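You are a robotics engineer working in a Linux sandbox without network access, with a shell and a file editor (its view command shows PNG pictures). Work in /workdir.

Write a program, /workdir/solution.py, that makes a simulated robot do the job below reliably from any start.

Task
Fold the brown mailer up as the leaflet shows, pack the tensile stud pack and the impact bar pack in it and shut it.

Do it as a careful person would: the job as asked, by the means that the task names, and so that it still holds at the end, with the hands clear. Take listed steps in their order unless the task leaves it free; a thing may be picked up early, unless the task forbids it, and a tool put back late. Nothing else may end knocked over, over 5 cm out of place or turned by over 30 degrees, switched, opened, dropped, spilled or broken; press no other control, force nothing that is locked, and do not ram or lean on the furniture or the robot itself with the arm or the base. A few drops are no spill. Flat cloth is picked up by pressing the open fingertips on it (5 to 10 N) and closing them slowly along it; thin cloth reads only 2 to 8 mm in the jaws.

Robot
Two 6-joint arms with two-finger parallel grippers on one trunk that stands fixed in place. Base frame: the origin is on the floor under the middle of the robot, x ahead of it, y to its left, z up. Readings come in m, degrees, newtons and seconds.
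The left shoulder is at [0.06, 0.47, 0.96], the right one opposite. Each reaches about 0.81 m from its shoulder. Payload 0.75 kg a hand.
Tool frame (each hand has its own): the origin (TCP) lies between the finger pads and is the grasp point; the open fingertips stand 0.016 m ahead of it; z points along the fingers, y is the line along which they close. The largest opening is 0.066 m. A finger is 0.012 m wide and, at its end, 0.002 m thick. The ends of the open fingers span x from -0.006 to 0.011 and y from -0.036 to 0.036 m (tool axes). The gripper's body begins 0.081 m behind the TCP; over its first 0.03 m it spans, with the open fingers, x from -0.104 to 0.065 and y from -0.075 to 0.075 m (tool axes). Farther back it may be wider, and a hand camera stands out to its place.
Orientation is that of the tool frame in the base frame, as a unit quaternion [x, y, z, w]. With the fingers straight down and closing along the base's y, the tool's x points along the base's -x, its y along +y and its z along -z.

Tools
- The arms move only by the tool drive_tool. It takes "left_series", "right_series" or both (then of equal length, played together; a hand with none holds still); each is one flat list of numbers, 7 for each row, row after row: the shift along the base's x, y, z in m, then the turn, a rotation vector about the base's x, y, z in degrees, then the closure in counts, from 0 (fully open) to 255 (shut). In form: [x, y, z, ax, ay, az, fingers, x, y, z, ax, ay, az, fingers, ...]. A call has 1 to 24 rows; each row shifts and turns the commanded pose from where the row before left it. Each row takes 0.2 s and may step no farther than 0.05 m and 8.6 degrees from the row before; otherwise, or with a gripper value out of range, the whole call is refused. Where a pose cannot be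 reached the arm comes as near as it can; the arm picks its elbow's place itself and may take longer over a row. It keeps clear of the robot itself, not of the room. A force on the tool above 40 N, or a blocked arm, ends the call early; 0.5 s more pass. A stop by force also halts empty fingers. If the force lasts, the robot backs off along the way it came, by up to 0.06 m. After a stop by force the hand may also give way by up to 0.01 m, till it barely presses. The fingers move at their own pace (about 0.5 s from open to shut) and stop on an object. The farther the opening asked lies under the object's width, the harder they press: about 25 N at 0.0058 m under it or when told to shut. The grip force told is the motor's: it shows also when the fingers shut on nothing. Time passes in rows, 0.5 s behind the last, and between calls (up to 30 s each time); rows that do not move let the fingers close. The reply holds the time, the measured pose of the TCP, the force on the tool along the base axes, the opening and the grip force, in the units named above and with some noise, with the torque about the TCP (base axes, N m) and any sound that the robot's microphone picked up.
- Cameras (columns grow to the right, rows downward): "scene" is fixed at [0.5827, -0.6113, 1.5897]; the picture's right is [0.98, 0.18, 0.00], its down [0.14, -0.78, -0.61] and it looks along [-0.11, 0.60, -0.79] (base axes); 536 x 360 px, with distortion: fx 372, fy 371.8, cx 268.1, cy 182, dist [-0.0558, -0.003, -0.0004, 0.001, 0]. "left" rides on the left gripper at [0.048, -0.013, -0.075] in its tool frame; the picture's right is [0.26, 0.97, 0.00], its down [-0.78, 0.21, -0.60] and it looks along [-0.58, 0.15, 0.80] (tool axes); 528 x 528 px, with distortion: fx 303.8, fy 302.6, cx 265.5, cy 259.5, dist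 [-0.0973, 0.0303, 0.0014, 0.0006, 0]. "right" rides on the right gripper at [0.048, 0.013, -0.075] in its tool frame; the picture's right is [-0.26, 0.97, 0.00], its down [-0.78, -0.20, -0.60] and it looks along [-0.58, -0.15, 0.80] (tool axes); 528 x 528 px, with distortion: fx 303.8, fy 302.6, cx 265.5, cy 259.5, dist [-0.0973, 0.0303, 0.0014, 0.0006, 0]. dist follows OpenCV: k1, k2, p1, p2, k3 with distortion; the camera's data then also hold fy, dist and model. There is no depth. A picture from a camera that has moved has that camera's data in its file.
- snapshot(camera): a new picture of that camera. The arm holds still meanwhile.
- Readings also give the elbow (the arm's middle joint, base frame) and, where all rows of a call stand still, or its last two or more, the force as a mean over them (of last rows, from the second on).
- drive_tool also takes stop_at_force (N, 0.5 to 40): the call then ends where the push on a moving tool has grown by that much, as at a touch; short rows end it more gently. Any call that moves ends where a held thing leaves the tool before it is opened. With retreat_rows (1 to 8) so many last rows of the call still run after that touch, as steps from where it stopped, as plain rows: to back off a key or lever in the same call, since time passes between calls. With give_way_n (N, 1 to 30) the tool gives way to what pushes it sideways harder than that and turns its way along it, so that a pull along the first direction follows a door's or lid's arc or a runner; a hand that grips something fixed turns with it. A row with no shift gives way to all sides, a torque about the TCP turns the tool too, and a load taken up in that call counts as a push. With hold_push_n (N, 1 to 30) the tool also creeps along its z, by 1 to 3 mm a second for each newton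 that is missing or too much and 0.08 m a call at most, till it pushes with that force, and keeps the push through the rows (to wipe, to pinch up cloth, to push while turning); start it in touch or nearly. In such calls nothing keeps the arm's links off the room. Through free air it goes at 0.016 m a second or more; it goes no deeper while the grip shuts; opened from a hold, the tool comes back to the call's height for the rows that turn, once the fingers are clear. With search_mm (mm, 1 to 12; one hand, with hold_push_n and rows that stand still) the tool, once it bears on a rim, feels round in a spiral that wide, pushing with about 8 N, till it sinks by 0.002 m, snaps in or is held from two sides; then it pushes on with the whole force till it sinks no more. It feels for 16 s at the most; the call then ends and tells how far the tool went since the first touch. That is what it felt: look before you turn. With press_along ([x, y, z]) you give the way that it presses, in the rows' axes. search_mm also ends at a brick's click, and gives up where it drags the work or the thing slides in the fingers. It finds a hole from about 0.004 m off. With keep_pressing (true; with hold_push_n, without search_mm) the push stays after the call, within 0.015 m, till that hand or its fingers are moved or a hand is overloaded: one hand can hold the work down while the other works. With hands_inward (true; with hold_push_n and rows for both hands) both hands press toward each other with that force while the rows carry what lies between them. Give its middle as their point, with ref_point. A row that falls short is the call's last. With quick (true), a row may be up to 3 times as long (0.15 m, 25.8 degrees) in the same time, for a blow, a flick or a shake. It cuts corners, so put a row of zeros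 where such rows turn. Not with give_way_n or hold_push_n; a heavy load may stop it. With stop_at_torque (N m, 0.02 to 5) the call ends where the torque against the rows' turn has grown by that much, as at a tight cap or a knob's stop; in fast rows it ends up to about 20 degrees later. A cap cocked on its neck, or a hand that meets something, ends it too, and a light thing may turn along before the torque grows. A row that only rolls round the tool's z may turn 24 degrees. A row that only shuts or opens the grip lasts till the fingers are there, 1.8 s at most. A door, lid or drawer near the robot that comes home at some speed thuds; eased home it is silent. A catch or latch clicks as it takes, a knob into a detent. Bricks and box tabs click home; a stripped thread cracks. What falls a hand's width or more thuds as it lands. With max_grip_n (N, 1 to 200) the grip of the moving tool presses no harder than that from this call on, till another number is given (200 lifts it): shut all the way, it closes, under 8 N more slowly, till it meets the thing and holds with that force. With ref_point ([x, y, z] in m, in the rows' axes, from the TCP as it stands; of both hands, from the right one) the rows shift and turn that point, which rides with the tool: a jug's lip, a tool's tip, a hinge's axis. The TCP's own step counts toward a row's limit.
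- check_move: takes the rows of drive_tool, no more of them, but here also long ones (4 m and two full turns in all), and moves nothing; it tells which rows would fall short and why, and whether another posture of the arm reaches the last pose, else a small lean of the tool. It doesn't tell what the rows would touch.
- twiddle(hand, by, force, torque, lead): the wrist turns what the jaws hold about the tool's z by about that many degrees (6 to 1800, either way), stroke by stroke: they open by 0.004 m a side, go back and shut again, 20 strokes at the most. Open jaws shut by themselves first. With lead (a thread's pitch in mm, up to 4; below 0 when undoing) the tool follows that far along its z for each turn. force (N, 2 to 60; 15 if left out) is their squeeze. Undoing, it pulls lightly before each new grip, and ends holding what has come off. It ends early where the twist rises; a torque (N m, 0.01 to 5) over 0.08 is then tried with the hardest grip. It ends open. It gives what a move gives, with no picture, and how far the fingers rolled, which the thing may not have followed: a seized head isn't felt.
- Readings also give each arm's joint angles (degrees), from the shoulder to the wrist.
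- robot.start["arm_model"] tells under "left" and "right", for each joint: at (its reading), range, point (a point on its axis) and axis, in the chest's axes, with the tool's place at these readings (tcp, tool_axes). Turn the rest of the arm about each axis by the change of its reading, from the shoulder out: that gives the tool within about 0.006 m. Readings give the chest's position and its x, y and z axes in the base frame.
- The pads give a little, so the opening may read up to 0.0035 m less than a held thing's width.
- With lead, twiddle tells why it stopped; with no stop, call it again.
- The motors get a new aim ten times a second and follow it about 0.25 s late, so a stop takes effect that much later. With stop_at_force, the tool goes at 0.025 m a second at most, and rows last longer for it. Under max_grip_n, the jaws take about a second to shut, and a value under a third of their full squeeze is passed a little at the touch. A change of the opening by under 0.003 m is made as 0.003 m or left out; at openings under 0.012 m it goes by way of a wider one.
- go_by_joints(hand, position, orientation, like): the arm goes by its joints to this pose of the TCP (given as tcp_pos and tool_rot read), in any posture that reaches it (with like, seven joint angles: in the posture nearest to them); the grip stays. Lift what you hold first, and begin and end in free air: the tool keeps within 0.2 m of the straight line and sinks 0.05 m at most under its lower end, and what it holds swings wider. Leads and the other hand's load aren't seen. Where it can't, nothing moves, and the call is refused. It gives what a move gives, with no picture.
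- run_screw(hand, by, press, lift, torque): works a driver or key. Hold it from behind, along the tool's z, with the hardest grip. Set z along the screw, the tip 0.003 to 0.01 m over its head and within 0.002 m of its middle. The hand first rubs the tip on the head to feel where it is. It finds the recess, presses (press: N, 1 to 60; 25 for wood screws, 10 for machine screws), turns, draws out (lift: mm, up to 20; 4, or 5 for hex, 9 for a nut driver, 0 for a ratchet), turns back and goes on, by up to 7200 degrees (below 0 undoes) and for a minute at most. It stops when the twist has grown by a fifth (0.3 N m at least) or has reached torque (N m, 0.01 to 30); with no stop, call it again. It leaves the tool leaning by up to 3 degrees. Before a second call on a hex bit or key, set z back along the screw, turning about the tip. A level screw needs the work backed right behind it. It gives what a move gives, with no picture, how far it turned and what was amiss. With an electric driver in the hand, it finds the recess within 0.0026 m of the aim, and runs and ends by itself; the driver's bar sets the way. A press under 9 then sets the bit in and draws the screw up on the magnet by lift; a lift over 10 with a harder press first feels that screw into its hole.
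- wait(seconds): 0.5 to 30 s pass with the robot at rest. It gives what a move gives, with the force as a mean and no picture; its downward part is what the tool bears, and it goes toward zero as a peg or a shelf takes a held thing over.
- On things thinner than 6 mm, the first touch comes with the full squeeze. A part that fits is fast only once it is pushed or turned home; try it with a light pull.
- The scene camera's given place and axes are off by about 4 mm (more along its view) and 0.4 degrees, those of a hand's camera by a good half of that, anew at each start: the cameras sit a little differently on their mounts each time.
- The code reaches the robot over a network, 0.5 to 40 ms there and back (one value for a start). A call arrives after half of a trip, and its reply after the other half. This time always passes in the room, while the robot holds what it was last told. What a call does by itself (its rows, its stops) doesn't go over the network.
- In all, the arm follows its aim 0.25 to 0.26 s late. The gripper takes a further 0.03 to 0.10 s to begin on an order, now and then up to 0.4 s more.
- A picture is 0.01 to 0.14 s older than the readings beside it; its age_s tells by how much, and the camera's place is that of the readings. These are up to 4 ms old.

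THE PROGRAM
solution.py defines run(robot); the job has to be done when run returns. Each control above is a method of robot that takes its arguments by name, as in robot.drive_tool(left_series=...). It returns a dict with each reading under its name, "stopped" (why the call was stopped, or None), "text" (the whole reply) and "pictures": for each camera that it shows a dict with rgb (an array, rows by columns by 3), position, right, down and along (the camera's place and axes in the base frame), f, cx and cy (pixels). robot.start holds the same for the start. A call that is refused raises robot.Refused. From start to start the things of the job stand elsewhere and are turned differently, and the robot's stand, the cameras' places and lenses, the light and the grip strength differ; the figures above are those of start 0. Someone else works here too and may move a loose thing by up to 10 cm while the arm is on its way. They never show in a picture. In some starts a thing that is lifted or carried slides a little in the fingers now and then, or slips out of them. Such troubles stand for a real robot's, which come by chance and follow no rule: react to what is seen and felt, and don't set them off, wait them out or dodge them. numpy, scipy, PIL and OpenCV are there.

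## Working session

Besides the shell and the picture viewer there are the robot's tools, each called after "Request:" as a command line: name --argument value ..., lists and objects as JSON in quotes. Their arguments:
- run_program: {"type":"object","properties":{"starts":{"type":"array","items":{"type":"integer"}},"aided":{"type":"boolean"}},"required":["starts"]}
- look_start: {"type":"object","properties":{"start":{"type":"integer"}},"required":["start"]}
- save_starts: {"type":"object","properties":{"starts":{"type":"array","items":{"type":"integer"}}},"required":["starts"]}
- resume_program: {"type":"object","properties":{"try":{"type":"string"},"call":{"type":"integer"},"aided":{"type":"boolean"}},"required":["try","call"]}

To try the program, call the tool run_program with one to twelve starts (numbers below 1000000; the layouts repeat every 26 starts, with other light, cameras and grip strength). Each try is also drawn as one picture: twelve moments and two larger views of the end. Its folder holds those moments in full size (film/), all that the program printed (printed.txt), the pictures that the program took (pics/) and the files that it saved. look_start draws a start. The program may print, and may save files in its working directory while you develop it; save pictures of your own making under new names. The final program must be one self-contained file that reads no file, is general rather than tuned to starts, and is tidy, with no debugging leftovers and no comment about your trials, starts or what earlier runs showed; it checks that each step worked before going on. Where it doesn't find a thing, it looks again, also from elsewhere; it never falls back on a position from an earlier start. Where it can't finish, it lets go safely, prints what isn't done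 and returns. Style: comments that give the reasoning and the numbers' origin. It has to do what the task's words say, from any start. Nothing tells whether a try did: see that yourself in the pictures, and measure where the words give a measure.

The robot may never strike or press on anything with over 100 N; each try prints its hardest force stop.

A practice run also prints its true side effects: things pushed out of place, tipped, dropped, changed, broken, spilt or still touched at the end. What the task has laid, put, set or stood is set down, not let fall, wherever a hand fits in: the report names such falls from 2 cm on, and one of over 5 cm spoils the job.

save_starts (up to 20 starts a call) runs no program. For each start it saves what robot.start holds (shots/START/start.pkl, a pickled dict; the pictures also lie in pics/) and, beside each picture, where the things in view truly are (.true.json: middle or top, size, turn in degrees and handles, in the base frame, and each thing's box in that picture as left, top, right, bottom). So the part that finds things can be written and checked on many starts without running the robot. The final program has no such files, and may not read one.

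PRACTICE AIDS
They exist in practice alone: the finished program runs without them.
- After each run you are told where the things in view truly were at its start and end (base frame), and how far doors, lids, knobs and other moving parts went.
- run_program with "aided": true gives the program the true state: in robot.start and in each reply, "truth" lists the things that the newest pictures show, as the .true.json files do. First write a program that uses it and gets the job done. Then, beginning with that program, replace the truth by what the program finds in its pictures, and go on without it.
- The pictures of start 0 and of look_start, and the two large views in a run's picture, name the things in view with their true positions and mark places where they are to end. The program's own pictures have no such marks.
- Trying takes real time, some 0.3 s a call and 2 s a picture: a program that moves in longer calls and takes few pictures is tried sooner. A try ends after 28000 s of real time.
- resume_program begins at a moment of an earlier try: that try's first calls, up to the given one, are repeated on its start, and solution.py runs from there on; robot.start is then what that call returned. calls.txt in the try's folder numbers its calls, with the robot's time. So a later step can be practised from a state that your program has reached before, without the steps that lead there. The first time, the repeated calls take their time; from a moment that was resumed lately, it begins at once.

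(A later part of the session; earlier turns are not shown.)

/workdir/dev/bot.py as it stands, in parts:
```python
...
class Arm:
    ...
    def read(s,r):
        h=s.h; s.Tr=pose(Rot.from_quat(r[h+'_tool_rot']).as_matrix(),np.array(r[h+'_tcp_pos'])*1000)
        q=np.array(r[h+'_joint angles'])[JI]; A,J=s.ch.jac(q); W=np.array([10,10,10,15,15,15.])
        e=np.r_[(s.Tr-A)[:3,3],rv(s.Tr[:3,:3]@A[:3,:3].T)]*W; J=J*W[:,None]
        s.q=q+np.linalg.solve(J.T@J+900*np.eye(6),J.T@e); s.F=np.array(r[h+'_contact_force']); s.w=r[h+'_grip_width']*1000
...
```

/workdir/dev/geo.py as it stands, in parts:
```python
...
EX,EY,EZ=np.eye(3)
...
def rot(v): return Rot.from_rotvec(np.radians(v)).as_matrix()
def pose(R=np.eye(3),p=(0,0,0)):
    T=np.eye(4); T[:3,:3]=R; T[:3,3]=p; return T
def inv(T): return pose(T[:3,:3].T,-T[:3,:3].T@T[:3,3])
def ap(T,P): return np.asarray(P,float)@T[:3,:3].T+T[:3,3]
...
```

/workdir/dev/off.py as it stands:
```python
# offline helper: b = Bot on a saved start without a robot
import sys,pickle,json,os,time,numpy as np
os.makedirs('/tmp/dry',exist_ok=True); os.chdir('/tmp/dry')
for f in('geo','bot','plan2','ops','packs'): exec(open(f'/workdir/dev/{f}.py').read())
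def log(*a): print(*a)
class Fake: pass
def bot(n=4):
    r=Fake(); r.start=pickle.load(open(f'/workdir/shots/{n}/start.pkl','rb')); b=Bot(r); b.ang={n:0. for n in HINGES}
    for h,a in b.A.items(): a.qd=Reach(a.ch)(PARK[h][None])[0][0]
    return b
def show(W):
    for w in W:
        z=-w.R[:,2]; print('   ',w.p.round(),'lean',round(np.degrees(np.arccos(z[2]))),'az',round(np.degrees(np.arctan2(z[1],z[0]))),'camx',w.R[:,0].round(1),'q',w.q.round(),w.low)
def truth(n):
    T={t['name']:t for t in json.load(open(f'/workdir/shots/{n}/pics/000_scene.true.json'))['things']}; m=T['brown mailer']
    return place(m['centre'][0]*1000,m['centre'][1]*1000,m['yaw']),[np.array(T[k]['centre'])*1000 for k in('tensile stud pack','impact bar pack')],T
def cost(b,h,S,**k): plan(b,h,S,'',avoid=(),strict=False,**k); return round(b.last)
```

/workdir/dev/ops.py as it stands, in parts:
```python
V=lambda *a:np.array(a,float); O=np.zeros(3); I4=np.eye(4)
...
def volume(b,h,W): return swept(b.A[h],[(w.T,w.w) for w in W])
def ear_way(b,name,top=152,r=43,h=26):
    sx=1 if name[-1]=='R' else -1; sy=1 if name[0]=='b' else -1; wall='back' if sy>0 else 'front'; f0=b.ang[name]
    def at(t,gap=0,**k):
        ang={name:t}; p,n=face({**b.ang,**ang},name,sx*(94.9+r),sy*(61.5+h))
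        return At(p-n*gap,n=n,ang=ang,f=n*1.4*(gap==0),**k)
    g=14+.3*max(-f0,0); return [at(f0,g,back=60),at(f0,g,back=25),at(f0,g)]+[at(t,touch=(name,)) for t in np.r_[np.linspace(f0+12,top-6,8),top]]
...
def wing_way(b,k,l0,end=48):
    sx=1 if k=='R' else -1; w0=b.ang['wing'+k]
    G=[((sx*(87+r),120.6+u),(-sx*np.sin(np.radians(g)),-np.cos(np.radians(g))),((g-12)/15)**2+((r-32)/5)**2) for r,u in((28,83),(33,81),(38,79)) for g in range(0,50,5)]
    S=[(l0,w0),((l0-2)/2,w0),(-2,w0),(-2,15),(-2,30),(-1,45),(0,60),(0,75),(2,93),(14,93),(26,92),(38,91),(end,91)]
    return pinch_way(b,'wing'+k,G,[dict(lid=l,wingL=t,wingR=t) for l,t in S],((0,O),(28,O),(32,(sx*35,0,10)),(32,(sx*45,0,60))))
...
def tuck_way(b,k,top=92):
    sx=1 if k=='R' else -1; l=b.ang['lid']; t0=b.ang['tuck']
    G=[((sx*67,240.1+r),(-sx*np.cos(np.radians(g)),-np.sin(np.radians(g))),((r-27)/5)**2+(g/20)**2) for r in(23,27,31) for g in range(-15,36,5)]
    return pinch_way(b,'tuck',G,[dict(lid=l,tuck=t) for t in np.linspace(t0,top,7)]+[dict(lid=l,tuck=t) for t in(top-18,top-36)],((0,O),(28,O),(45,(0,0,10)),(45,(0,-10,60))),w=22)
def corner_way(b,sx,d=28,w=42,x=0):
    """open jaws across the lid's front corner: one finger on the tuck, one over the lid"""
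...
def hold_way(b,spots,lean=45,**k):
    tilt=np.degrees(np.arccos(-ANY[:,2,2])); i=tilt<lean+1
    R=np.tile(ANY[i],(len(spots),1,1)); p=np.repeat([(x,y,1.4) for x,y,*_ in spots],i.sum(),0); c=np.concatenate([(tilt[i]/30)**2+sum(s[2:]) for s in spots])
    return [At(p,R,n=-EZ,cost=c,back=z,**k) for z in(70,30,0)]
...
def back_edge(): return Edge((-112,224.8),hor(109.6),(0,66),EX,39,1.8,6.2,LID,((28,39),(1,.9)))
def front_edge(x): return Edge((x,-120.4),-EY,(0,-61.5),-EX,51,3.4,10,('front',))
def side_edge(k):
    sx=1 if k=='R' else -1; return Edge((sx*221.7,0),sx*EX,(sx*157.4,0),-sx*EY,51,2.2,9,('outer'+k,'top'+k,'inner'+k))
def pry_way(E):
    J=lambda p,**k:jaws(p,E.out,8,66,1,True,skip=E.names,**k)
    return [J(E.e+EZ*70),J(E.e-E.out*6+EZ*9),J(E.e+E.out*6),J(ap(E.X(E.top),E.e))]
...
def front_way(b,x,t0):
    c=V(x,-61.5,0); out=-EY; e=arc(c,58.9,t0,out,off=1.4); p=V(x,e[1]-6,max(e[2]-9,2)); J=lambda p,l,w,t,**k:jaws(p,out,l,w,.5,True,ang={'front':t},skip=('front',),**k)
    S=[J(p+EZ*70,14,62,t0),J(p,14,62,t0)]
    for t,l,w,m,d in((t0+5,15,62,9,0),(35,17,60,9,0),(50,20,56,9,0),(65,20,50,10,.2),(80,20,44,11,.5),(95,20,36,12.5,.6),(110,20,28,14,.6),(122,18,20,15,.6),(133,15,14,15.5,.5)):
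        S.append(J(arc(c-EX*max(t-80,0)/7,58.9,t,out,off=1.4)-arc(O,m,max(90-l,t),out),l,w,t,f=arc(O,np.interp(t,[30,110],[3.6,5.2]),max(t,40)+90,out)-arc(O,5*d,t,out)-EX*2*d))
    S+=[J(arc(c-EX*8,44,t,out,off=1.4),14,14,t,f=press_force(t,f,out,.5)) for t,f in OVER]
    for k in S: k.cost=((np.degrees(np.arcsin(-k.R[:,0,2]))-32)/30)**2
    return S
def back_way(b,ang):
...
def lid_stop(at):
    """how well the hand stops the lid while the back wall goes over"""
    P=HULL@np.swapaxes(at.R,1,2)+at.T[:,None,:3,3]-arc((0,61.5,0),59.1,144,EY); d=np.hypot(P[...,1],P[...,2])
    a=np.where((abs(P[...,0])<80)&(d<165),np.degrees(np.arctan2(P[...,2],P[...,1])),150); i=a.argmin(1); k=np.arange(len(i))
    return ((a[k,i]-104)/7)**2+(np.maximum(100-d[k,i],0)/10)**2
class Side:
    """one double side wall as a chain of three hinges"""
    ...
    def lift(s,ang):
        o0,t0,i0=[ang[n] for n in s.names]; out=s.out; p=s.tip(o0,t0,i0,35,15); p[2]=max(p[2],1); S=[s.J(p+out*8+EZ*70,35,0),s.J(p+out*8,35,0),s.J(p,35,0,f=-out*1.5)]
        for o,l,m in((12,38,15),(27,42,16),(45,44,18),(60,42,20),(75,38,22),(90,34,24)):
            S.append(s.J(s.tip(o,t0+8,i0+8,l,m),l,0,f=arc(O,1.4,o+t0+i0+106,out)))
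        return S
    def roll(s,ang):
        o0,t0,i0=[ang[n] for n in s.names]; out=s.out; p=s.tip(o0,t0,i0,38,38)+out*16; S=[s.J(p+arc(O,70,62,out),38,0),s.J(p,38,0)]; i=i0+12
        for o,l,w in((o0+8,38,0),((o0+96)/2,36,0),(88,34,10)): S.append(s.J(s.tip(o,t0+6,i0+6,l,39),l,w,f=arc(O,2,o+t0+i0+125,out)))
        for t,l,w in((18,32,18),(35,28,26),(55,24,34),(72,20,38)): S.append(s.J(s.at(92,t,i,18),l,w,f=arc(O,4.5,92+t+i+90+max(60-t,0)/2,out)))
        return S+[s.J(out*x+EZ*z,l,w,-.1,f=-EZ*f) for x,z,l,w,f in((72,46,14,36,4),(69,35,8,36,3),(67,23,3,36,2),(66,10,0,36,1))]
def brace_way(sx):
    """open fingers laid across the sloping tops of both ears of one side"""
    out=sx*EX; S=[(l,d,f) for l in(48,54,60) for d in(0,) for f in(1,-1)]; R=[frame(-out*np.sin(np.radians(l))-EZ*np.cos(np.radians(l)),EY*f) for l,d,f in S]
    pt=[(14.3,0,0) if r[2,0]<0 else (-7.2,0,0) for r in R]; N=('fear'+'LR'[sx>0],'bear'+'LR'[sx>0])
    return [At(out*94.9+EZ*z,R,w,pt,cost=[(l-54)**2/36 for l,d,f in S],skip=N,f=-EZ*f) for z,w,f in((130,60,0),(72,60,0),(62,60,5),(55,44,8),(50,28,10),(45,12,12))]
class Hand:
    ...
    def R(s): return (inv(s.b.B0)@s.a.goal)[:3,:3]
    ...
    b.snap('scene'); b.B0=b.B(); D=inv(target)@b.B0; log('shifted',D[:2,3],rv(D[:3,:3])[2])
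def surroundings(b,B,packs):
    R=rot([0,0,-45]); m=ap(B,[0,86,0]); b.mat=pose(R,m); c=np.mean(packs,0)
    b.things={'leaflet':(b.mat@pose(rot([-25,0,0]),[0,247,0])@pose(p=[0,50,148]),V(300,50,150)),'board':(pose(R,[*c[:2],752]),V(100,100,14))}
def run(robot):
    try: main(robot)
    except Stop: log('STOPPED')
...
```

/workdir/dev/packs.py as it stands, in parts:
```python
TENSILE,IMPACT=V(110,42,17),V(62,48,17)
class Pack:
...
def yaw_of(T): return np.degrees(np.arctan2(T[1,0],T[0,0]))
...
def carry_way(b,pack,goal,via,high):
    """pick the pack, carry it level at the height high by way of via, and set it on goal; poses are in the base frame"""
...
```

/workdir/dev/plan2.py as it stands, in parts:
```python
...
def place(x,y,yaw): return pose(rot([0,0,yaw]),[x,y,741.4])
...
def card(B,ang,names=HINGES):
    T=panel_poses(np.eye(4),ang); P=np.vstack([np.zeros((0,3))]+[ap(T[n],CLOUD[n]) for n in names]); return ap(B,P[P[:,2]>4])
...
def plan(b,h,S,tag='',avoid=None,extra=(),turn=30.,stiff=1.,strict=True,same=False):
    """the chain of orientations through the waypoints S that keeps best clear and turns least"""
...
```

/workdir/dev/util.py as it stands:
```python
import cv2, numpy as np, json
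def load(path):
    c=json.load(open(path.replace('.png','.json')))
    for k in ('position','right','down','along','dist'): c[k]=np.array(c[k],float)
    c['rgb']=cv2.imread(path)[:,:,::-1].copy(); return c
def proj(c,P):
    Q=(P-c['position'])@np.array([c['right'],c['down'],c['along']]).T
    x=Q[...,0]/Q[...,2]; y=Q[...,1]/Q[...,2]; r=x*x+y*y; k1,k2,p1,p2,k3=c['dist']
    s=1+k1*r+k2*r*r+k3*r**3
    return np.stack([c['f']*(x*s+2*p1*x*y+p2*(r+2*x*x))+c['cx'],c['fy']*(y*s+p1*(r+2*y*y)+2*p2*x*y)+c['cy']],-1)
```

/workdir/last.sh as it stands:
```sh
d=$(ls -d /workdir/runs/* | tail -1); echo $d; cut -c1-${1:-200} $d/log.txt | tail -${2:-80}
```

Request:
resume_program --try "071_start4" --call 349 --aided true

```text
start 4: the program ran to its end; ended at 853 s after 60 calls; force stops 0; side effects: none; picture: runs/078_start4/film.png
truly, at the start (base frame, m): brown mailer middle [0.371, 0.027, 0.741], turned -53.0 degrees; tensile stud pack middle [0.647, -0.148, 0.756], turned -17.0 degrees; brown mailer inside top [0.375, 0.029, 0.743], turned -53.0 degrees; impact bar pack middle [0.62, -0.24, 0.756], turned -17.0 degrees; brown mailer left outer wall middle [0.294, 0.129, 0.741], turned to 0.0 degrees (shut 90.0, open 0.0); brown mailer left wall top middle [0.274, 0.155, 0.741], turned to 0.0 degrees (shut 90.0, open 0.0); brown mailer left front ear middle [0.226, 0.07, 0.741], turned to -0.0 degrees (shut 90.0, open 0.0); brown mailer left inner wall middle [0.255, 0.181, 0.741], turned to 0.0 degrees (shut 90.0, open 0.0); brown mailer left back ear middle [0.369, 0.179, 0.741], turned to 0.0 degrees (shut 90.0, open 0.0); brown mailer front wall middle [0.299, -0.028, 0.741], turned to 0.0 degrees (shut 90.0, open 0.0); brown mailer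 back wall middle [0.444, 0.082, 0.741], turned to -0.0 degrees (shut 90.0, open 0.0); brown mailer left lid wing middle [0.451, 0.223, 0.741], turned to 0.0 degrees (shut 90.0, open 0.0); brown mailer lid middle [0.515, 0.136, 0.741], turned to -0.0 degrees (shut 90.0, open 0.0); brown mailer right outer wall middle [0.449, -0.075, 0.741], turned to 0.0 degrees (shut 90.0, open 0.0); brown mailer right front ear middle [0.374, -0.125, 0.741], turned to -0.0 degrees (shut 90.0, open 0.0); brown mailer right back ear middle [0.517, -0.016, 0.741], turned to 0.0 degrees (shut 90.0, open 0.0)
truly, at the end (base frame, m): brown mailer middle [0.379, 0.054, 0.741], turned -86.0 degrees; tensile stud pack middle [0.411, 0.056, 0.751], turned 93.0 degrees; brown mailer inside top [0.383, 0.055, 0.743], turned -86.0 degrees; impact bar pack middle [0.358, 0.023, 0.751], turned 3.0 degrees; brown mailer left lid wing middle [0.462, 0.169, 0.854], turned to 1.2 degrees (shut 90.0, open 0.0); brown mailer left wall top middle [0.372, 0.149, 0.801], turned to 80.8 degrees (shut 90.0, open 0.0); brown mailer left outer wall middle [0.372, 0.153, 0.771], turned to 89.6 degrees (shut 90.0, open 0.0); brown mailer left inner wall middle [0.372, 0.145, 0.773], turned to 98.4 degrees (shut 90.0, open 0.0); brown mailer tuck flap middle [0.511, 0.064, 0.928], turned to 0.0 degrees (shut 90.0, open 0.0); brown mailer lid middle [0.47, 0.061, 0.853], turned to -28.6 degrees (shut 90.0, open 0.0); brown mailer right lid wing middle [0.478, -0.048, 0.854], turned to -0.0 degrees (shut 90.0, open 0.0); brown mailer right wall top middle [0.386, -0.041, 0.8], turned to 91.5 degrees (shut 90.0, open 0.0); brown mailer front wall middle [0.317, 0.05, 0.771], turned to 89.4 degrees (shut 90.0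, open 0.0); brown mailer right outer wall middle [0.386, -0.044, 0.771], turned to 89.5 degrees (shut 90.0, open 0.0); brown mailer back wall middle [0.44, 0.059, 0.771], turned to 89.5 degrees (shut 90.0, open 0.0); mailer leaflet middle [0.669, 0.338, 0.873], turned -60.0 degrees
truly, parts that move: brown mailer left outer wall turns from 90 (shut) to 0 (open) degrees: 0 at the start, 0 to 89.6 on the way, 89.6 at the end; brown mailer left wall top turns from 90 (shut) to 0 (open) degrees: 0 at the start, 0 to 80.8 on the way, 80.8 at the end; brown mailer left front ear turns from 90 (shut) to 0 (open) degrees: -0 at the start, -0 to -0 on the way, -0 at the end; brown mailer left inner wall turns from 90 (shut) to 0 (open) degrees: 0 at the start, 0 to 98.4 on the way, 98.4 at the end; brown mailer left back ear turns from 90 (shut) to 0 (open) degrees: 0 at the start, 0 to 89.5 on the way, 89.5 at the end; brown mailer front wall turns from 90 (shut) to 0 (open) degrees: 0 at the start, 0 to 89.4 on the way, 89.4 at the end; brown mailer back wall turns from 90 (shut) to 0 (open) degrees: -0 at the start, -0 to 90.1 on the way, 89.5 at the end; brown mailer left lid wing turns from 90 (shut) to 0 (open) degrees: 0 at the start, 0 to 1.2 on the way, 1.2 at the end
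```

```bash
cd /workdir; sh last.sh 280 50 | sed 's/np.float64//g'
```

```text
/workdir/runs/078_start4
tensile stud pack [ 647. -148.  756.] -17.0 0 in box [216.96 261.    14.6 ] 70.0 board [0.634, -0.194, 0.744]
impact bar pack [ 620. -240.  756.] -17.0 0 in box [307.42 229.23  14.6 ] 70.0 board [0.634, -0.194, 0.744]
plan drag right 4 {}
355 touch tip [ 649.57 -147.7   769.92] err [2.57 0.3  2.28] F [ 1.85  1.08 -4.46] w 0.0
356 press tip [ 649.82 -147.    769.12] err [2.82 1.   1.48] F [-2.2  -1.15 -6.62] w 0.0
357 dragged tip [ 607.75 -138.88  769.54] err [ 3.79 -4.04  1.9 ] F [-2.12 -0.08 -6.47] w 0.0
tensile stud pack [ 604. -141.  756.] -17.0 0 in box [207.72 218.43  14.6 ] 70.0 board [0.634, -0.194, 0.744]
MARK dragged call 359
plan carry right 176 {'reach': 12, 'limit': 4, 'finger': 3, 'body': -5}
[{}, {}, {'reach': 12, 'limit': 4}, {'reach': 12, 'limit': 7}, {'body': 8}, {}, {}, {}, {}, {'reach': 14}, {'limit': 7, 'body': 1}, {'limit': 6, 'finger': 3, 'body': -5}, {'body': 2}] [ 0.29  0.05 -0.96]
364 at tip [ 605.14 -139.18  759.84] err [1.14 1.82 2.84] F [ 0.15 -0.08 -1.21] w 65.4
365 grip tip [ 605.65 -145.01  757.85] err [ 1.65 -4.01  0.85] F [ 3.5   2.88 -3.05] w 43.2
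resync right 8.6 1.2
tensile stud pack [ 603. -141.  773.] -18.0 0 in box [207.66 217.43  31.6 ] 69.0 board [0.634, -0.194, 0.744]
resync right 4.6 1.8
373 over tip [382.38  55.26 761.66] err [ 1.39 -0.05  0.76] F [-0.17  0.    0.56] w 43.2
tensile stud pack [384.  51. 760.] 93.0 7 in box [ 3.41  5.78 18.6 ] 179.0 board [0.634, -0.194, 0.744]
376 down tip [380.33  55.5  753.58] err [-0.66  0.18  2.68] F [ 0.15  0.14 -1.39] w 42.4
tensile stud pack [382.  52. 753.] 93.0 4 in box [ 2.27  3.85 11.6 ] 179.0 board [0.634, -0.194, 0.744]
378 open tip [379.79  55.81 752.14] err [-1.2   0.5   1.24] F [-0.1  -0.53 -0.3 ] w 49.6
resync right 7.5 1.1
tensile stud pack [383.  52. 751.] 93.0 0 in box [2.34 4.85 9.6 ] 179.0 board [0.634, -0.194, 0.744]
plan push right 19 {'body': 5}
resync right 4.1 0.8
383 pushed tip [385.83  58.02 752.55] err [-2.12  2.34  2.15] F [-0.53 -1.76  1.39] w 0.0
tensile stud pack [411.  56. 751.] 93.0 0 in box [ 0.24 32.06  9.6 ] 179.0 board [0.634, -0.194, 0.744]
385 after push w=0 r tip [ 0.3 -0.3 90.3] err [0.3 1.7 0.3] P [ 1.2 -1.3  2.4] raw 1 6 box [ 1.  4. -0.] -86.0 0
MARK tensile call 385
plan carry right 7 {}
[{}, {}, {}, {}, {}, {}, {}, {}, {}, {}, {}, {}, {}] [ 0.12  0.11 -0.99]
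resync right 4.2 1.0
resync right 4.7 0.9
391 at tip [ 620.51 -237.53  759.17] err [0.51 2.47 2.17] F [ 1.81  0.34 -2.49] w 65.60000000000001
392 grip tip [ 620.32 -243.06  757.92] err [ 0.32 -3.06  0.92] F [ 2.7   1.76 -3.27] w 49.4
resync right 12.5 1.1
impact bar pack [ 619. -242.  769.] -17.0 0 in box [312.02 218.77  27.6 ] 69.0 board [0.635, -0.193, 0.744]
398 over tip [358.38  21.71 760.14] err [ 0.68 -0.34 -0.76] F [ 0.92  1.7  -2.01] w 49.4
impact bar pack [359.  22. 759.] 3.0 8 in box [ 30.53 -22.18  17.6 ] 89.0 board [0.635, -0.193, 0.744]
401 down tip [357.94  22.83 751.94] err [0.23 0.78 1.04] F [-0.89 -1.48  1.32] w 48.2
impact bar pack [358.  23. 753.] 3.0 3 in box [ 29.46 -23.11  11.6 ] 89.0 board [0.635, -0.193, 0.744]
403 open tip [358.12  21.82 750.12] err [ 0.42 -0.23 -0.78] F [-0.91 -1.3   1.55] w 55.199999999999996
impact bar pack [358.  23. 751.] 3.0 0 in box [ 29.46 -23.11   9.6 ] 89.0 board [0.635, -0.193, 0.744]
resync right 5.8 1.0
MARK packs call 409
```

```bash
cd /workdir; cat dev/maps2.py; python3 - <<'P'
import json
for n in range(26):
    T={t['name']:t for t in json.load(open(f'/workdir/shots/{n}/pics/000_scene.true.json'))['things']}
    print(n,[(k,v.get('centre'),v.get('size'),v.get('yaw')) for k,v in T.items() if 'mailer' not in k[:12] and 'pack' not in k or 'leaflet' in k]) if n<3 else 0
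P
```

```text
import sys; sys.path.insert(0,'/workdir/dev'); sys.path.insert(0,'/workdir')
from util import *; from mont import mont
ims=[]; s=0.003; k=.70711
for i in range(26):
    c=load(f'shots/{i}/pics/000_scene.png')
    us=np.arange(-.2,.8,s); vs=np.arange(.85,.05,-s)
    U,V=np.meshgrid(us,vs); uv=proj(c,np.stack([k*(U+V),k*(V-U),0*U+0.74],-1)).astype(np.float32)
    im=cv2.remap(c['rgb'][:,:,::-1],uv[...,0],uv[...,1],cv2.INTER_CUBIC)
    im=np.clip(im*(130/im.mean()),0,255).astype(np.uint8)
    P=lambda u,v:(int((u+.2)/s),int((.85-v)/s)); W=lambda x,y:P(k*(x-y),k*(x+y))
    for u in np.arange(-.1,.8,.1):
        for v in np.arange(.1,.85,.1): cv2.drawMarker(im,P(u,v),(255,0,0) if (round(u*10)%4 or round(v*10)%4) else (0,0,255),0,4)
    cv2.line(im,W(.18,.6),W(.18,-.5),(255,255,0))
    cv2.putText(im,str(i),(3,16),0,.6,(0,255,255),2); ims.append(im)
cv2.imwrite('view/b.png',mont(ims[:12],4,1.4)); cv2.imwrite('view/c.png',mont(ims[12:],4,1.4))
0 []
1 []
2 []
```

View /workdir/view/c.png

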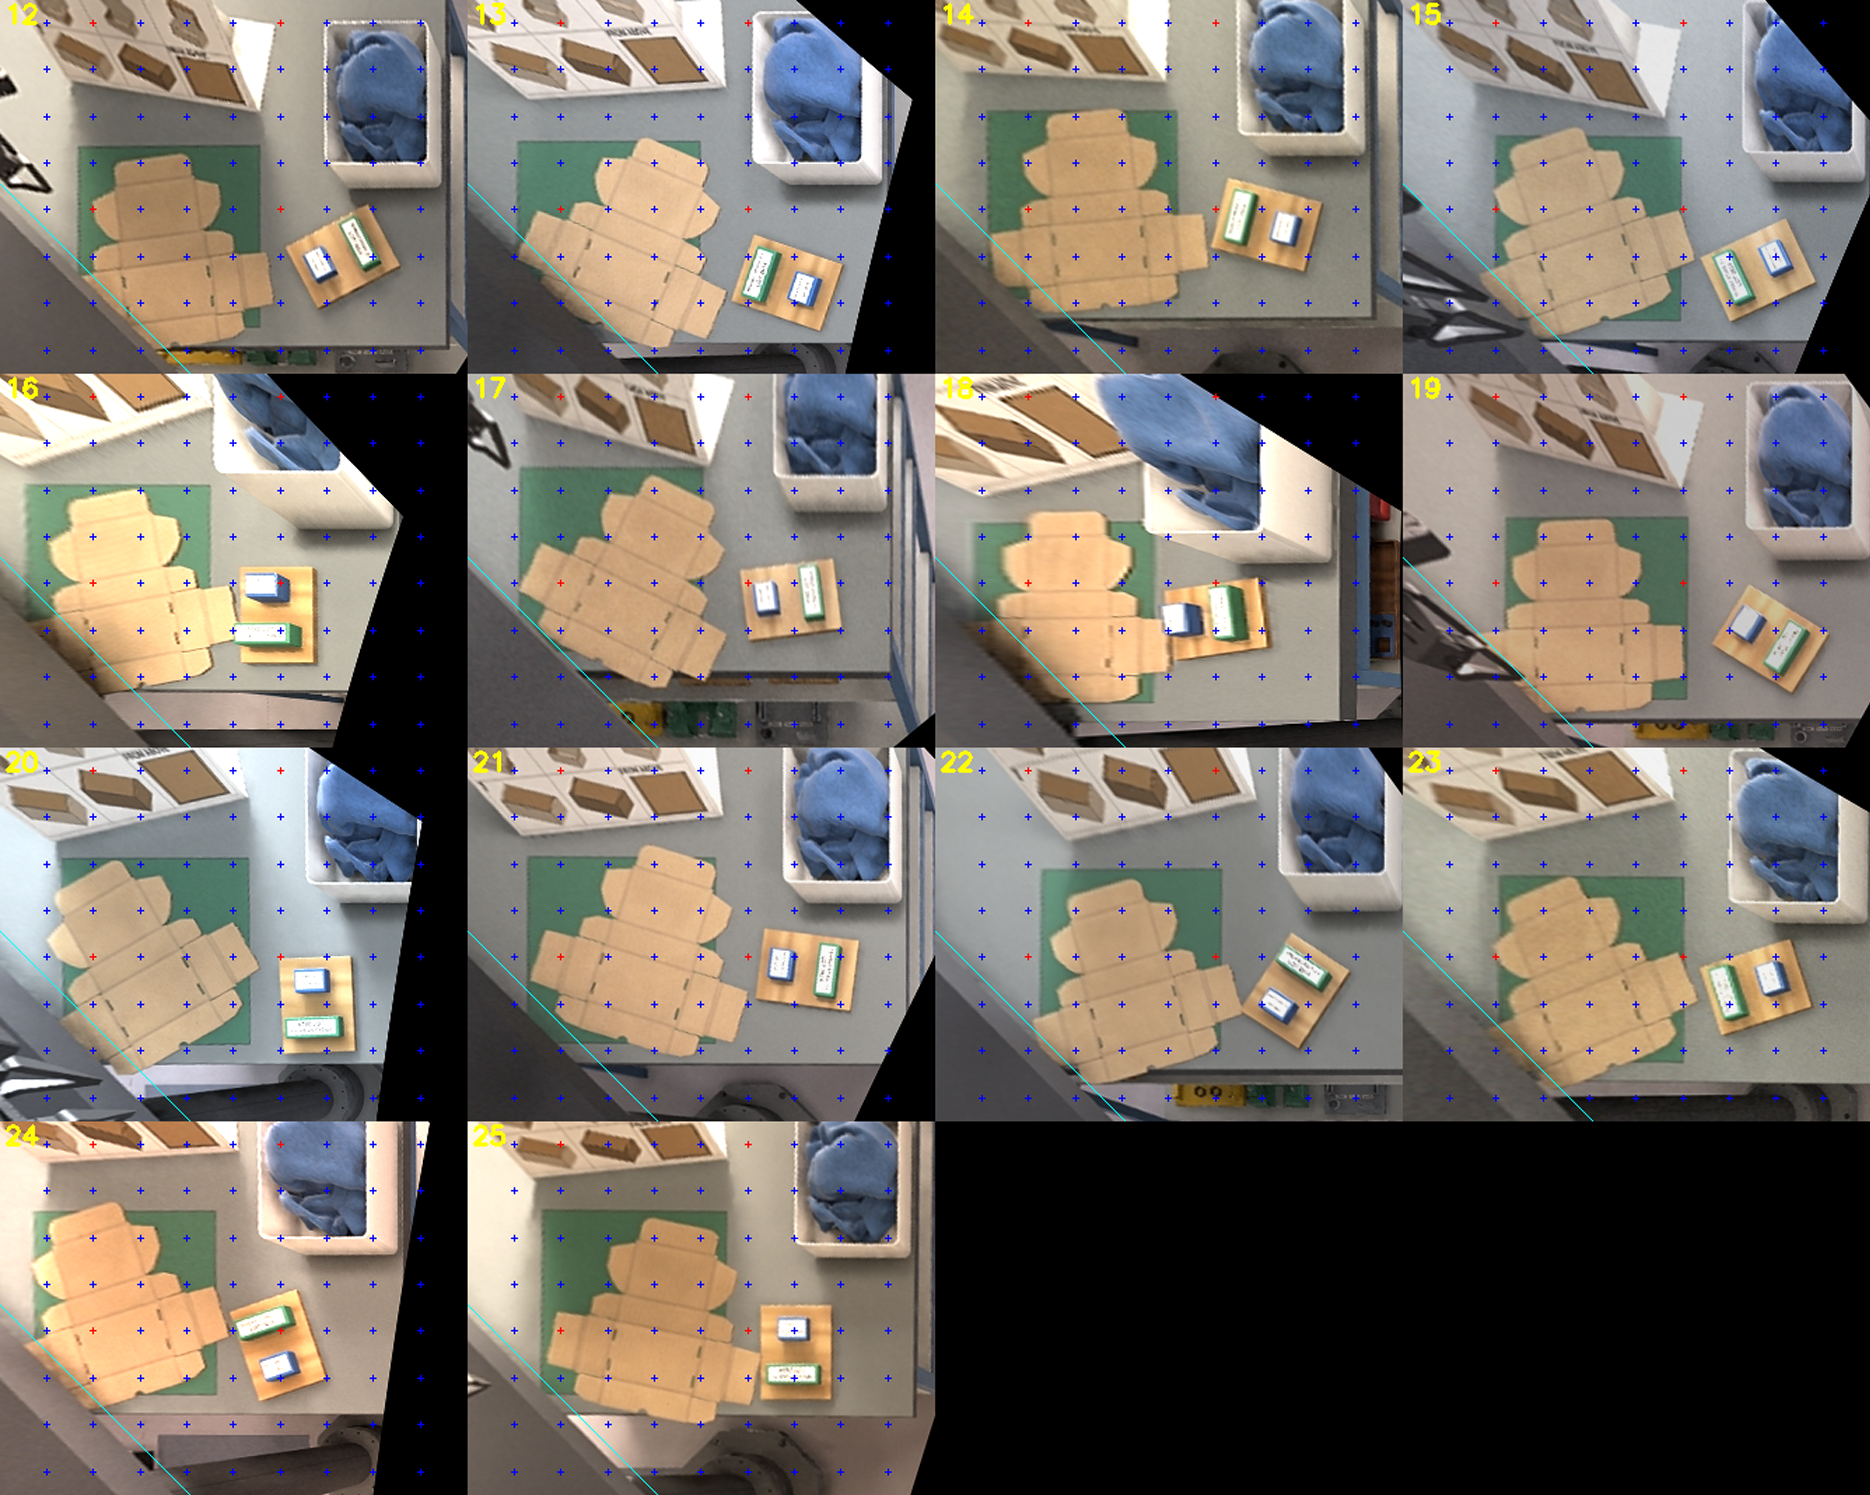

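```bash
cd /workdir; cat > dev/maps3.py <<'E'
exec(open('/workdir/dev/off.py').read())
import itertools
b=bot(4); L,R=Hand(b,'left'),Hand(b,'right'); Z={n:0. for n in HINGES}
def P(s,S,**k):
    k.setdefault('avoid',()); W=s.plan(S,strict=False,**k); return W,b.last
def front():
    b.ang={**Z,'back':87,'lid':-22}; best=1e9
    for x,lean in((50,36),(70,36),(35,27),(60,18),(25,45)):
        S=pry_way(front_edge(x)); S[0].cost=S[0].cost+((np.degrees(np.arcsin(-S[0].R[:,0,2]))-lean)/4)**2; W,c=P(R,S,same=True)
        if c<best: best=min(best,c+P(L,hold_way(b,[(x-dx,y,dx/40) for dx in(25,42) for y in(0,20,35)]),avoid=volume(b,'right',W),same=True)[1])
        if best<25: break
    W,c=P(R,front_way(b,78,25)); x=78
    return best,c,P(L,hold_way(b,[(xx,y,abs(xx-x+60)/15) for xx in(0,-20,-40,-60) for y in(12,28)]),avoid=volume(b,'right',W),same=True,extra=[card(b.B0,{**b.ang,'front':t},('front','fearL')) for t in(125,150)])[1]
def mid():
    o=[]
    for s in(R,L):
        k=s.h[0].upper(); b.ang={**Z,'back':87,'front':86,'lid':-22}; o.append(P(s,ear_way(b,'bear'+k))[1]); b.ang['bear'+k]=90; o.append(P(s,ear_way(b,'fear'+k))[1])
    b.ang={**Z,'back':80,'front':80,'lid':-22,**{n:90 for n in HINGES if 'ear' in n}}
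    for s in(R,L):
        D=Side(s.h[0].upper()); o.append(P(s,pry_way(side_edge(D.k)),same=True)[1]+P(s,D.lift(dict(zip(D.names,(0,2,16)))))[1]+P(s,D.roll(dict(zip(D.names,(42,3,18)))))[1])
    return o+[P(L,brace_way(-1),same=True)[1]]
def end():
    b.ang={n:90. for n in HINGES}; b.ang.update(wingL=0,wingR=0,tuck=0,lid=-22); o=[]
    A=Pack('',TENSILE,pose(rot(EZ*30),[560,-150,756])); I=Pack('',IMPACT,A.T)
    for Pk,goal in((A,pose(p=[0,4,10])),(I,pose(rot(EZ*90),[30,-19,10]))): o.append(P(R,carry_way(b,Pk,b.B0@goal,ap(b.B0,[190,-20,0]),b.B0[2,3]+85),same=True)[1])
    o+=[P(L,wing_way(b,'L',-22),same=True)[1],P(R,wing_way(b,'R',-2),same=True)[1]]
    b.ang.update(wingL=88,wingR=88,lid=52); o.append(P(R,tuck_way(b,'R'),same=True)[1]); b.ang['tuck']=50; o.append(P(R,corner_way(b,1),same=True)[1]); return o
job=sys.argv[1]
G={'front':((320,350,380,410),(20,70,120,170),(-50,-62,-74,-86)),'mid':((335,360,385),(20,55,90,125),(-76,-86,-96)),'end':((345,365,385),(-10,20,50,80),(-76,-86,-96))}[job]
for x,y,yaw in itertools.product(*G):
    b.B0=place(x,y,yaw); print(x,y,yaw,*[round(c) for c in globals()[job]()],flush=True)
E
export OMP_NUM_THREADS=1 OPENBLAS_NUM_THREADS=1; (time python3 dev/maps3.py front > /tmp/front.txt) 2>&1 | grep real & (time (python3 dev/maps3.py mid > /tmp/mid.txt; python3 dev/maps3.py end > /tmp/end.txt)) 2>&1 | grep real; wait
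for f in front mid end; do echo $f; paste -d'|' - - - - < /tmp/$f.txt | head -30; done 2>/dev/null | cut -c1-200
```

```text
real	1m34.339s
real	3m9.391s
front
320 20 -50 14 8 17|320 20 -62 14 22 33|320 20 -74 38 210 31|320 20 -86 314 515 40
320 70 -50 14 5 17|320 70 -62 14 12 19|320 70 -74 39 177 32|320 70 -86 299 515 42
320 120 -50 14 4 18|320 120 -62 16 8 24|320 120 -74 40 170 28|320 120 -86 296 512 33
320 170 -50 16 6 19|320 170 -62 18 5 22|320 170 -74 43 163 30|320 170 -86 294 512 34
350 20 -50 14 5 17|350 20 -62 13 13 27|350 20 -74 15 15 35|350 20 -86 146 140 34
350 70 -50 14 4 17|350 70 -62 14 7 24|350 70 -74 19 12 24|350 70 -86 149 140 25
350 120 -50 14 4 18|350 120 -62 16 5 23|350 120 -74 19 8 31|350 120 -86 145 138 31
350 170 -50 16 25 19|350 170 -62 16 4 22|350 170 -74 17 7 27|350 170 -86 143 138 32
380 20 -50 12 4 17|380 20 -62 12 9 21|380 20 -74 14 9 38|380 20 -86 24 10 33
380 70 -50 12 4 17|380 70 -62 13 6 25|380 70 -74 16 7 29|380 70 -86 24 9 25
380 120 -50 12 5 18|380 120 -62 15 4 21|380 120 -74 17 5 30|380 120 -86 23 6 29
380 170 -50 23 500 19|380 170 -62 15 8 19|380 170 -74 16 4 25|380 170 -86 19 6 23
410 20 -50 12 4 18|410 20 -62 12 6 24|410 20 -74 13 8 28|410 20 -86 23 8 33
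410 70 -50 12 4 17|410 70 -62 13 4 21|410 70 -74 17 7 28|410 70 -86 21 6 25
410 120 -50 14 24 19|410 120 -62 15 4 22|410 120 -74 17 4 29|410 120 -86 22 4 26
410 170 -50 149 1061 21|410 170 -62 17 36 20|410 170 -74 17 6 15|410 170 -86 17 4 22
mid
335 20 -76 21 4 37 23 12 45 4|335 20 -86 21 10 22 16 17 26 4|335 20 -96 26 16 24 10 27 17 4|335 55 -76 19 3 151 26 11 47 4
335 55 -86 19 10 32 21 15 29 4|335 55 -96 30 13 21 10 25 19 4|335 90 -76 20 3 37 29 11 46 4|335 90 -86 19 10 22 24 13 32 4
335 90 -96 22 11 24 10 21 20 4|335 125 -76 17 3 26 33 12 45 4|335 125 -86 20 8 31 16 13 36 4|335 125 -96 21 10 24 10 19 20 4
360 20 -76 19 4 30 16 12 37 4|360 20 -86 23 6 30 16 14 23 4|360 20 -96 27 16 20 4 22 14 4|360 55 -76 19 4 178 24 11 39 4
360 55 -86 19 6 24 15 13 25 4|360 55 -96 23 13 26 3 21 17 4|360 90 -76 17 4 190 26 11 38 4|360 90 -86 19 5 32 16 12 27 4
360 90 -96 20 10 29 6 19 17 4|360 125 -76 21 3 27 28 12 38 4|360 125 -86 19 5 34 15 13 28 4|360 125 -96 20 10 23 5 18 17 4
385 20 -76 19 4 32 19 11 31 4|385 20 -86 19 5 27 8 12 19 4|385 20 -96 26 10 21 4 18 12 4|385 55 -76 18 4 28 22 11 32 4
385 55 -86 19 4 41 9 12 20 4|385 55 -96 21 8 23 4 17 14 4|385 90 -76 22 3 30 22 12 32 4|385 90 -86 18 4 30 9 12 21 4
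385 90 -96 20 6 24 5 16 14 4|385 125 -76 26 3 21 19 15 33 4|385 125 -86 18 4 24 7 15 23 4|385 125 -96 20 7 22 4 20 15 4
end
345 -10 -76 152 30 69 4 7 0|345 -10 -86 298 55 37 20 8 0|345 -10 -96 427 414 26 60 13 0|345 20 -76 140 9 69 4 7 1
345 20 -86 149 22 36 20 8 1|345 20 -96 280 153 20 60 13 1|345 50 -76 140 7 69 4 7 2|345 50 -86 140 8 36 20 8 2
345 50 -96 144 17 17 60 13 2|345 80 -76 179 7 69 4 8 3|345 80 -86 246 7 36 20 8 4|345 80 -96 245 12 16 60 13 6
365 -10 -76 180 165 28 2 7 0|365 -10 -86 411 200 15 4 7 0|365 -10 -96 524 314 29 17 9 0|365 20 -76 143 12 28 2 7 1
365 20 -86 149 31 14 4 7 1|365 20 -96 287 157 13 17 9 2|365 50 -76 146 7 28 2 7 2|365 50 -86 142 8 14 4 7 3
365 50 -96 147 50 6 17 9 3|365 80 -76 258 7 28 9 8 5|365 80 -86 249 10 14 4 7 6|365 80 -96 248 23 6 17 10 6
385 -10 -76 522 519 9 1 7 0|385 -10 -86 560 537 3 2 7 1|385 -10 -96 556 431 165 3 9 1|385 20 -76 151 18 9 1 7 1
385 20 -86 163 41 3 2 7 2|385 20 -96 394 282 32 3 9 2|385 50 -76 169 7 9 6 8 3|385 50 -86 155 8 3 2 7 3
385 50 -96 149 132 18 3 9 3|385 80 -76 271 12 9 30 8 6|385 80 -86 259 21 3 2 8 6|385 80 -96 249 45 12 3 9 8
```

```bash
cd /workdir
python3 - <<'P'
s=open('dev/ops.py').read()
a=s.index('def surroundings'); e=s.index('def run(')
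new='''def surroundings(b,mat,board):
    b.mat=mat; b.board=board
    b.things={'leaflet':(mat@pose(rot([-25,0,0]),[0,247,0])@pose(p=[0,50,148]),V(300,50,150)),'board':(board,V(75,100,13))}
'''
open('dev/ops.py','w').write(s[:a]+new+s[e:])
s=open('dev/off.py').read()
s+='''def world(b,n):
    B,packs,T=truth(n); b.B0=B; surroundings(b,pose(rot([0,0,-45]),ap(B,[0,86,0])),pose(rot(EZ*T['tensile stud pack']['yaw']),[*np.mean(packs,0)[:2],752])); return B,packs,T
'''
open('dev/off.py','w').write(s)
P
cat > /tmp/t.py <<'E'
exec(open('/workdir/dev/off.py').read())
for n in range(int(sys.argv[1]),26,2):
    b=bot(n); B,packs,T=world(b,n); L,R=Hand(b,'left'),Hand(b,'right'); E=back_edge(); k=dict(avoid=(),strict=False)
    P=L.plan(pry_way(E),same=True,**k); o=[round(b.last),b.low]; W=L.plan(back_way(b,dict(back=7,lid=1)),**k); o+=[round(b.last),b.low]
    S=hold_way(b,[(-20+dx,y,abs(dx)/30+(y+40)/25) for dx in(0,30,60) for y in(-48,-32,-16)],lean=54); S[-1].cost=S[-1].cost+lid_stop(S[-1]); R.plan(S,avoid=volume(b,'left',P+W[:-4]),same=True,strict=False)
    print(n,B[:2,3],round(yaw_of(B)),'dleaf',round(247-ap(inv(b.mat)@B,E.e)[1]),*o,round(b.last),b.low,flush=True)
E
export OMP_NUM_THREADS=1 OPENBLAS_NUM_THREADS=1; python3 /tmp/t.py 0 > /tmp/a0 & python3 /tmp/t.py 1 > /tmp/a1; wait; sort -n /tmp/a0 /tmp/a1 | sed "s/'//g"
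```

```text
0 [348. 115.] -66 dleaf 77 0 {} 147 {things: -14, body: 11} 3 {plate: 15}
1 [301. 149.] -55 dleaf 91 0 {} 23 {things: 3, body: 11} 5 {}
2 [339. 100.] -67 dleaf 76 0 {} 149 {things: -14, body: 11} 5 {}
3 [346. 182.] -46 dleaf 106 0 {} 13 {body: 11} 8 {limit: 6}
4 [371.  27.] -53 dleaf 94 0 {} 19 {things: 8, body: 11} 1 {}
5 [304. 164.] -47 dleaf 104 0 {} 13 {body: 11} 6 {}
6 [348.  91.] -61 dleaf 83 0 {} 136 {things: -8, body: 11} 3 {plate: 15}
7 [298. 138.] -23 dleaf 160 0 {} 14 {body: 11} 3 {}
8 [317.  75.] -27 dleaf 150 0 {} 14 {body: 11} 1 {}
9 [370.  32.] -33 dleaf 135 0 {} 13 {body: 11} 1 {}
10 [340.  20.] -8 dleaf 204 0 {} 26 {body: 11} 1 {}
11 [355. 146.] -78 dleaf 70 0 {} 269 {limit: 6, things: -20, body: 11} 5 {}
12 [276.  62.] -38 dleaf 123 0 {} 13 {body: 11} 5 {}
13 [283.  95.] -68 dleaf 75 0 {} 152 {things: -14, body: 11} 8 {}
14 [352.  89.] -40 dleaf 118 0 {} 13 {body: 11} 1 {}
15 [338.  52.] -27 dleaf 150 0 {} 13 {body: 11} 1 {}
16 [270. 146.] -34 dleaf 132 0 {} 13 {body: 11} 5 {}
17 [334. 153.] -71 dleaf 73 0 {} 159 {limit: 6, things: -15, body: 11} 5 {}
18 [246. 156.] -45 dleaf 108 0 {} 13 {body: 11} 9 {}
19 [299.  62.] -43 dleaf 112 0 {} 13 {body: 11} 5 {}
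20 [328. 115.] -16 dleaf 180 0 {} 15 {body: 11} 1 {}
21 [369. 101.] -62 dleaf 82 0 {} 138 {things: -9, body: 11} 1 {}
22 [355.  45.] -29 dleaf 144 0 {} 13 {body: 11} 1 {}
23 [328.  38.] -22 dleaf 163 0 {} 15 {body: 11} 1 {}
24 [301. 231.] -28 dleaf 147 0 {} 13 {body: 11} 16 {limit: 4}
25 [380. 102.] -56 dleaf 89 0 {} 24 {things: 2, body: 11} 1 {}
```

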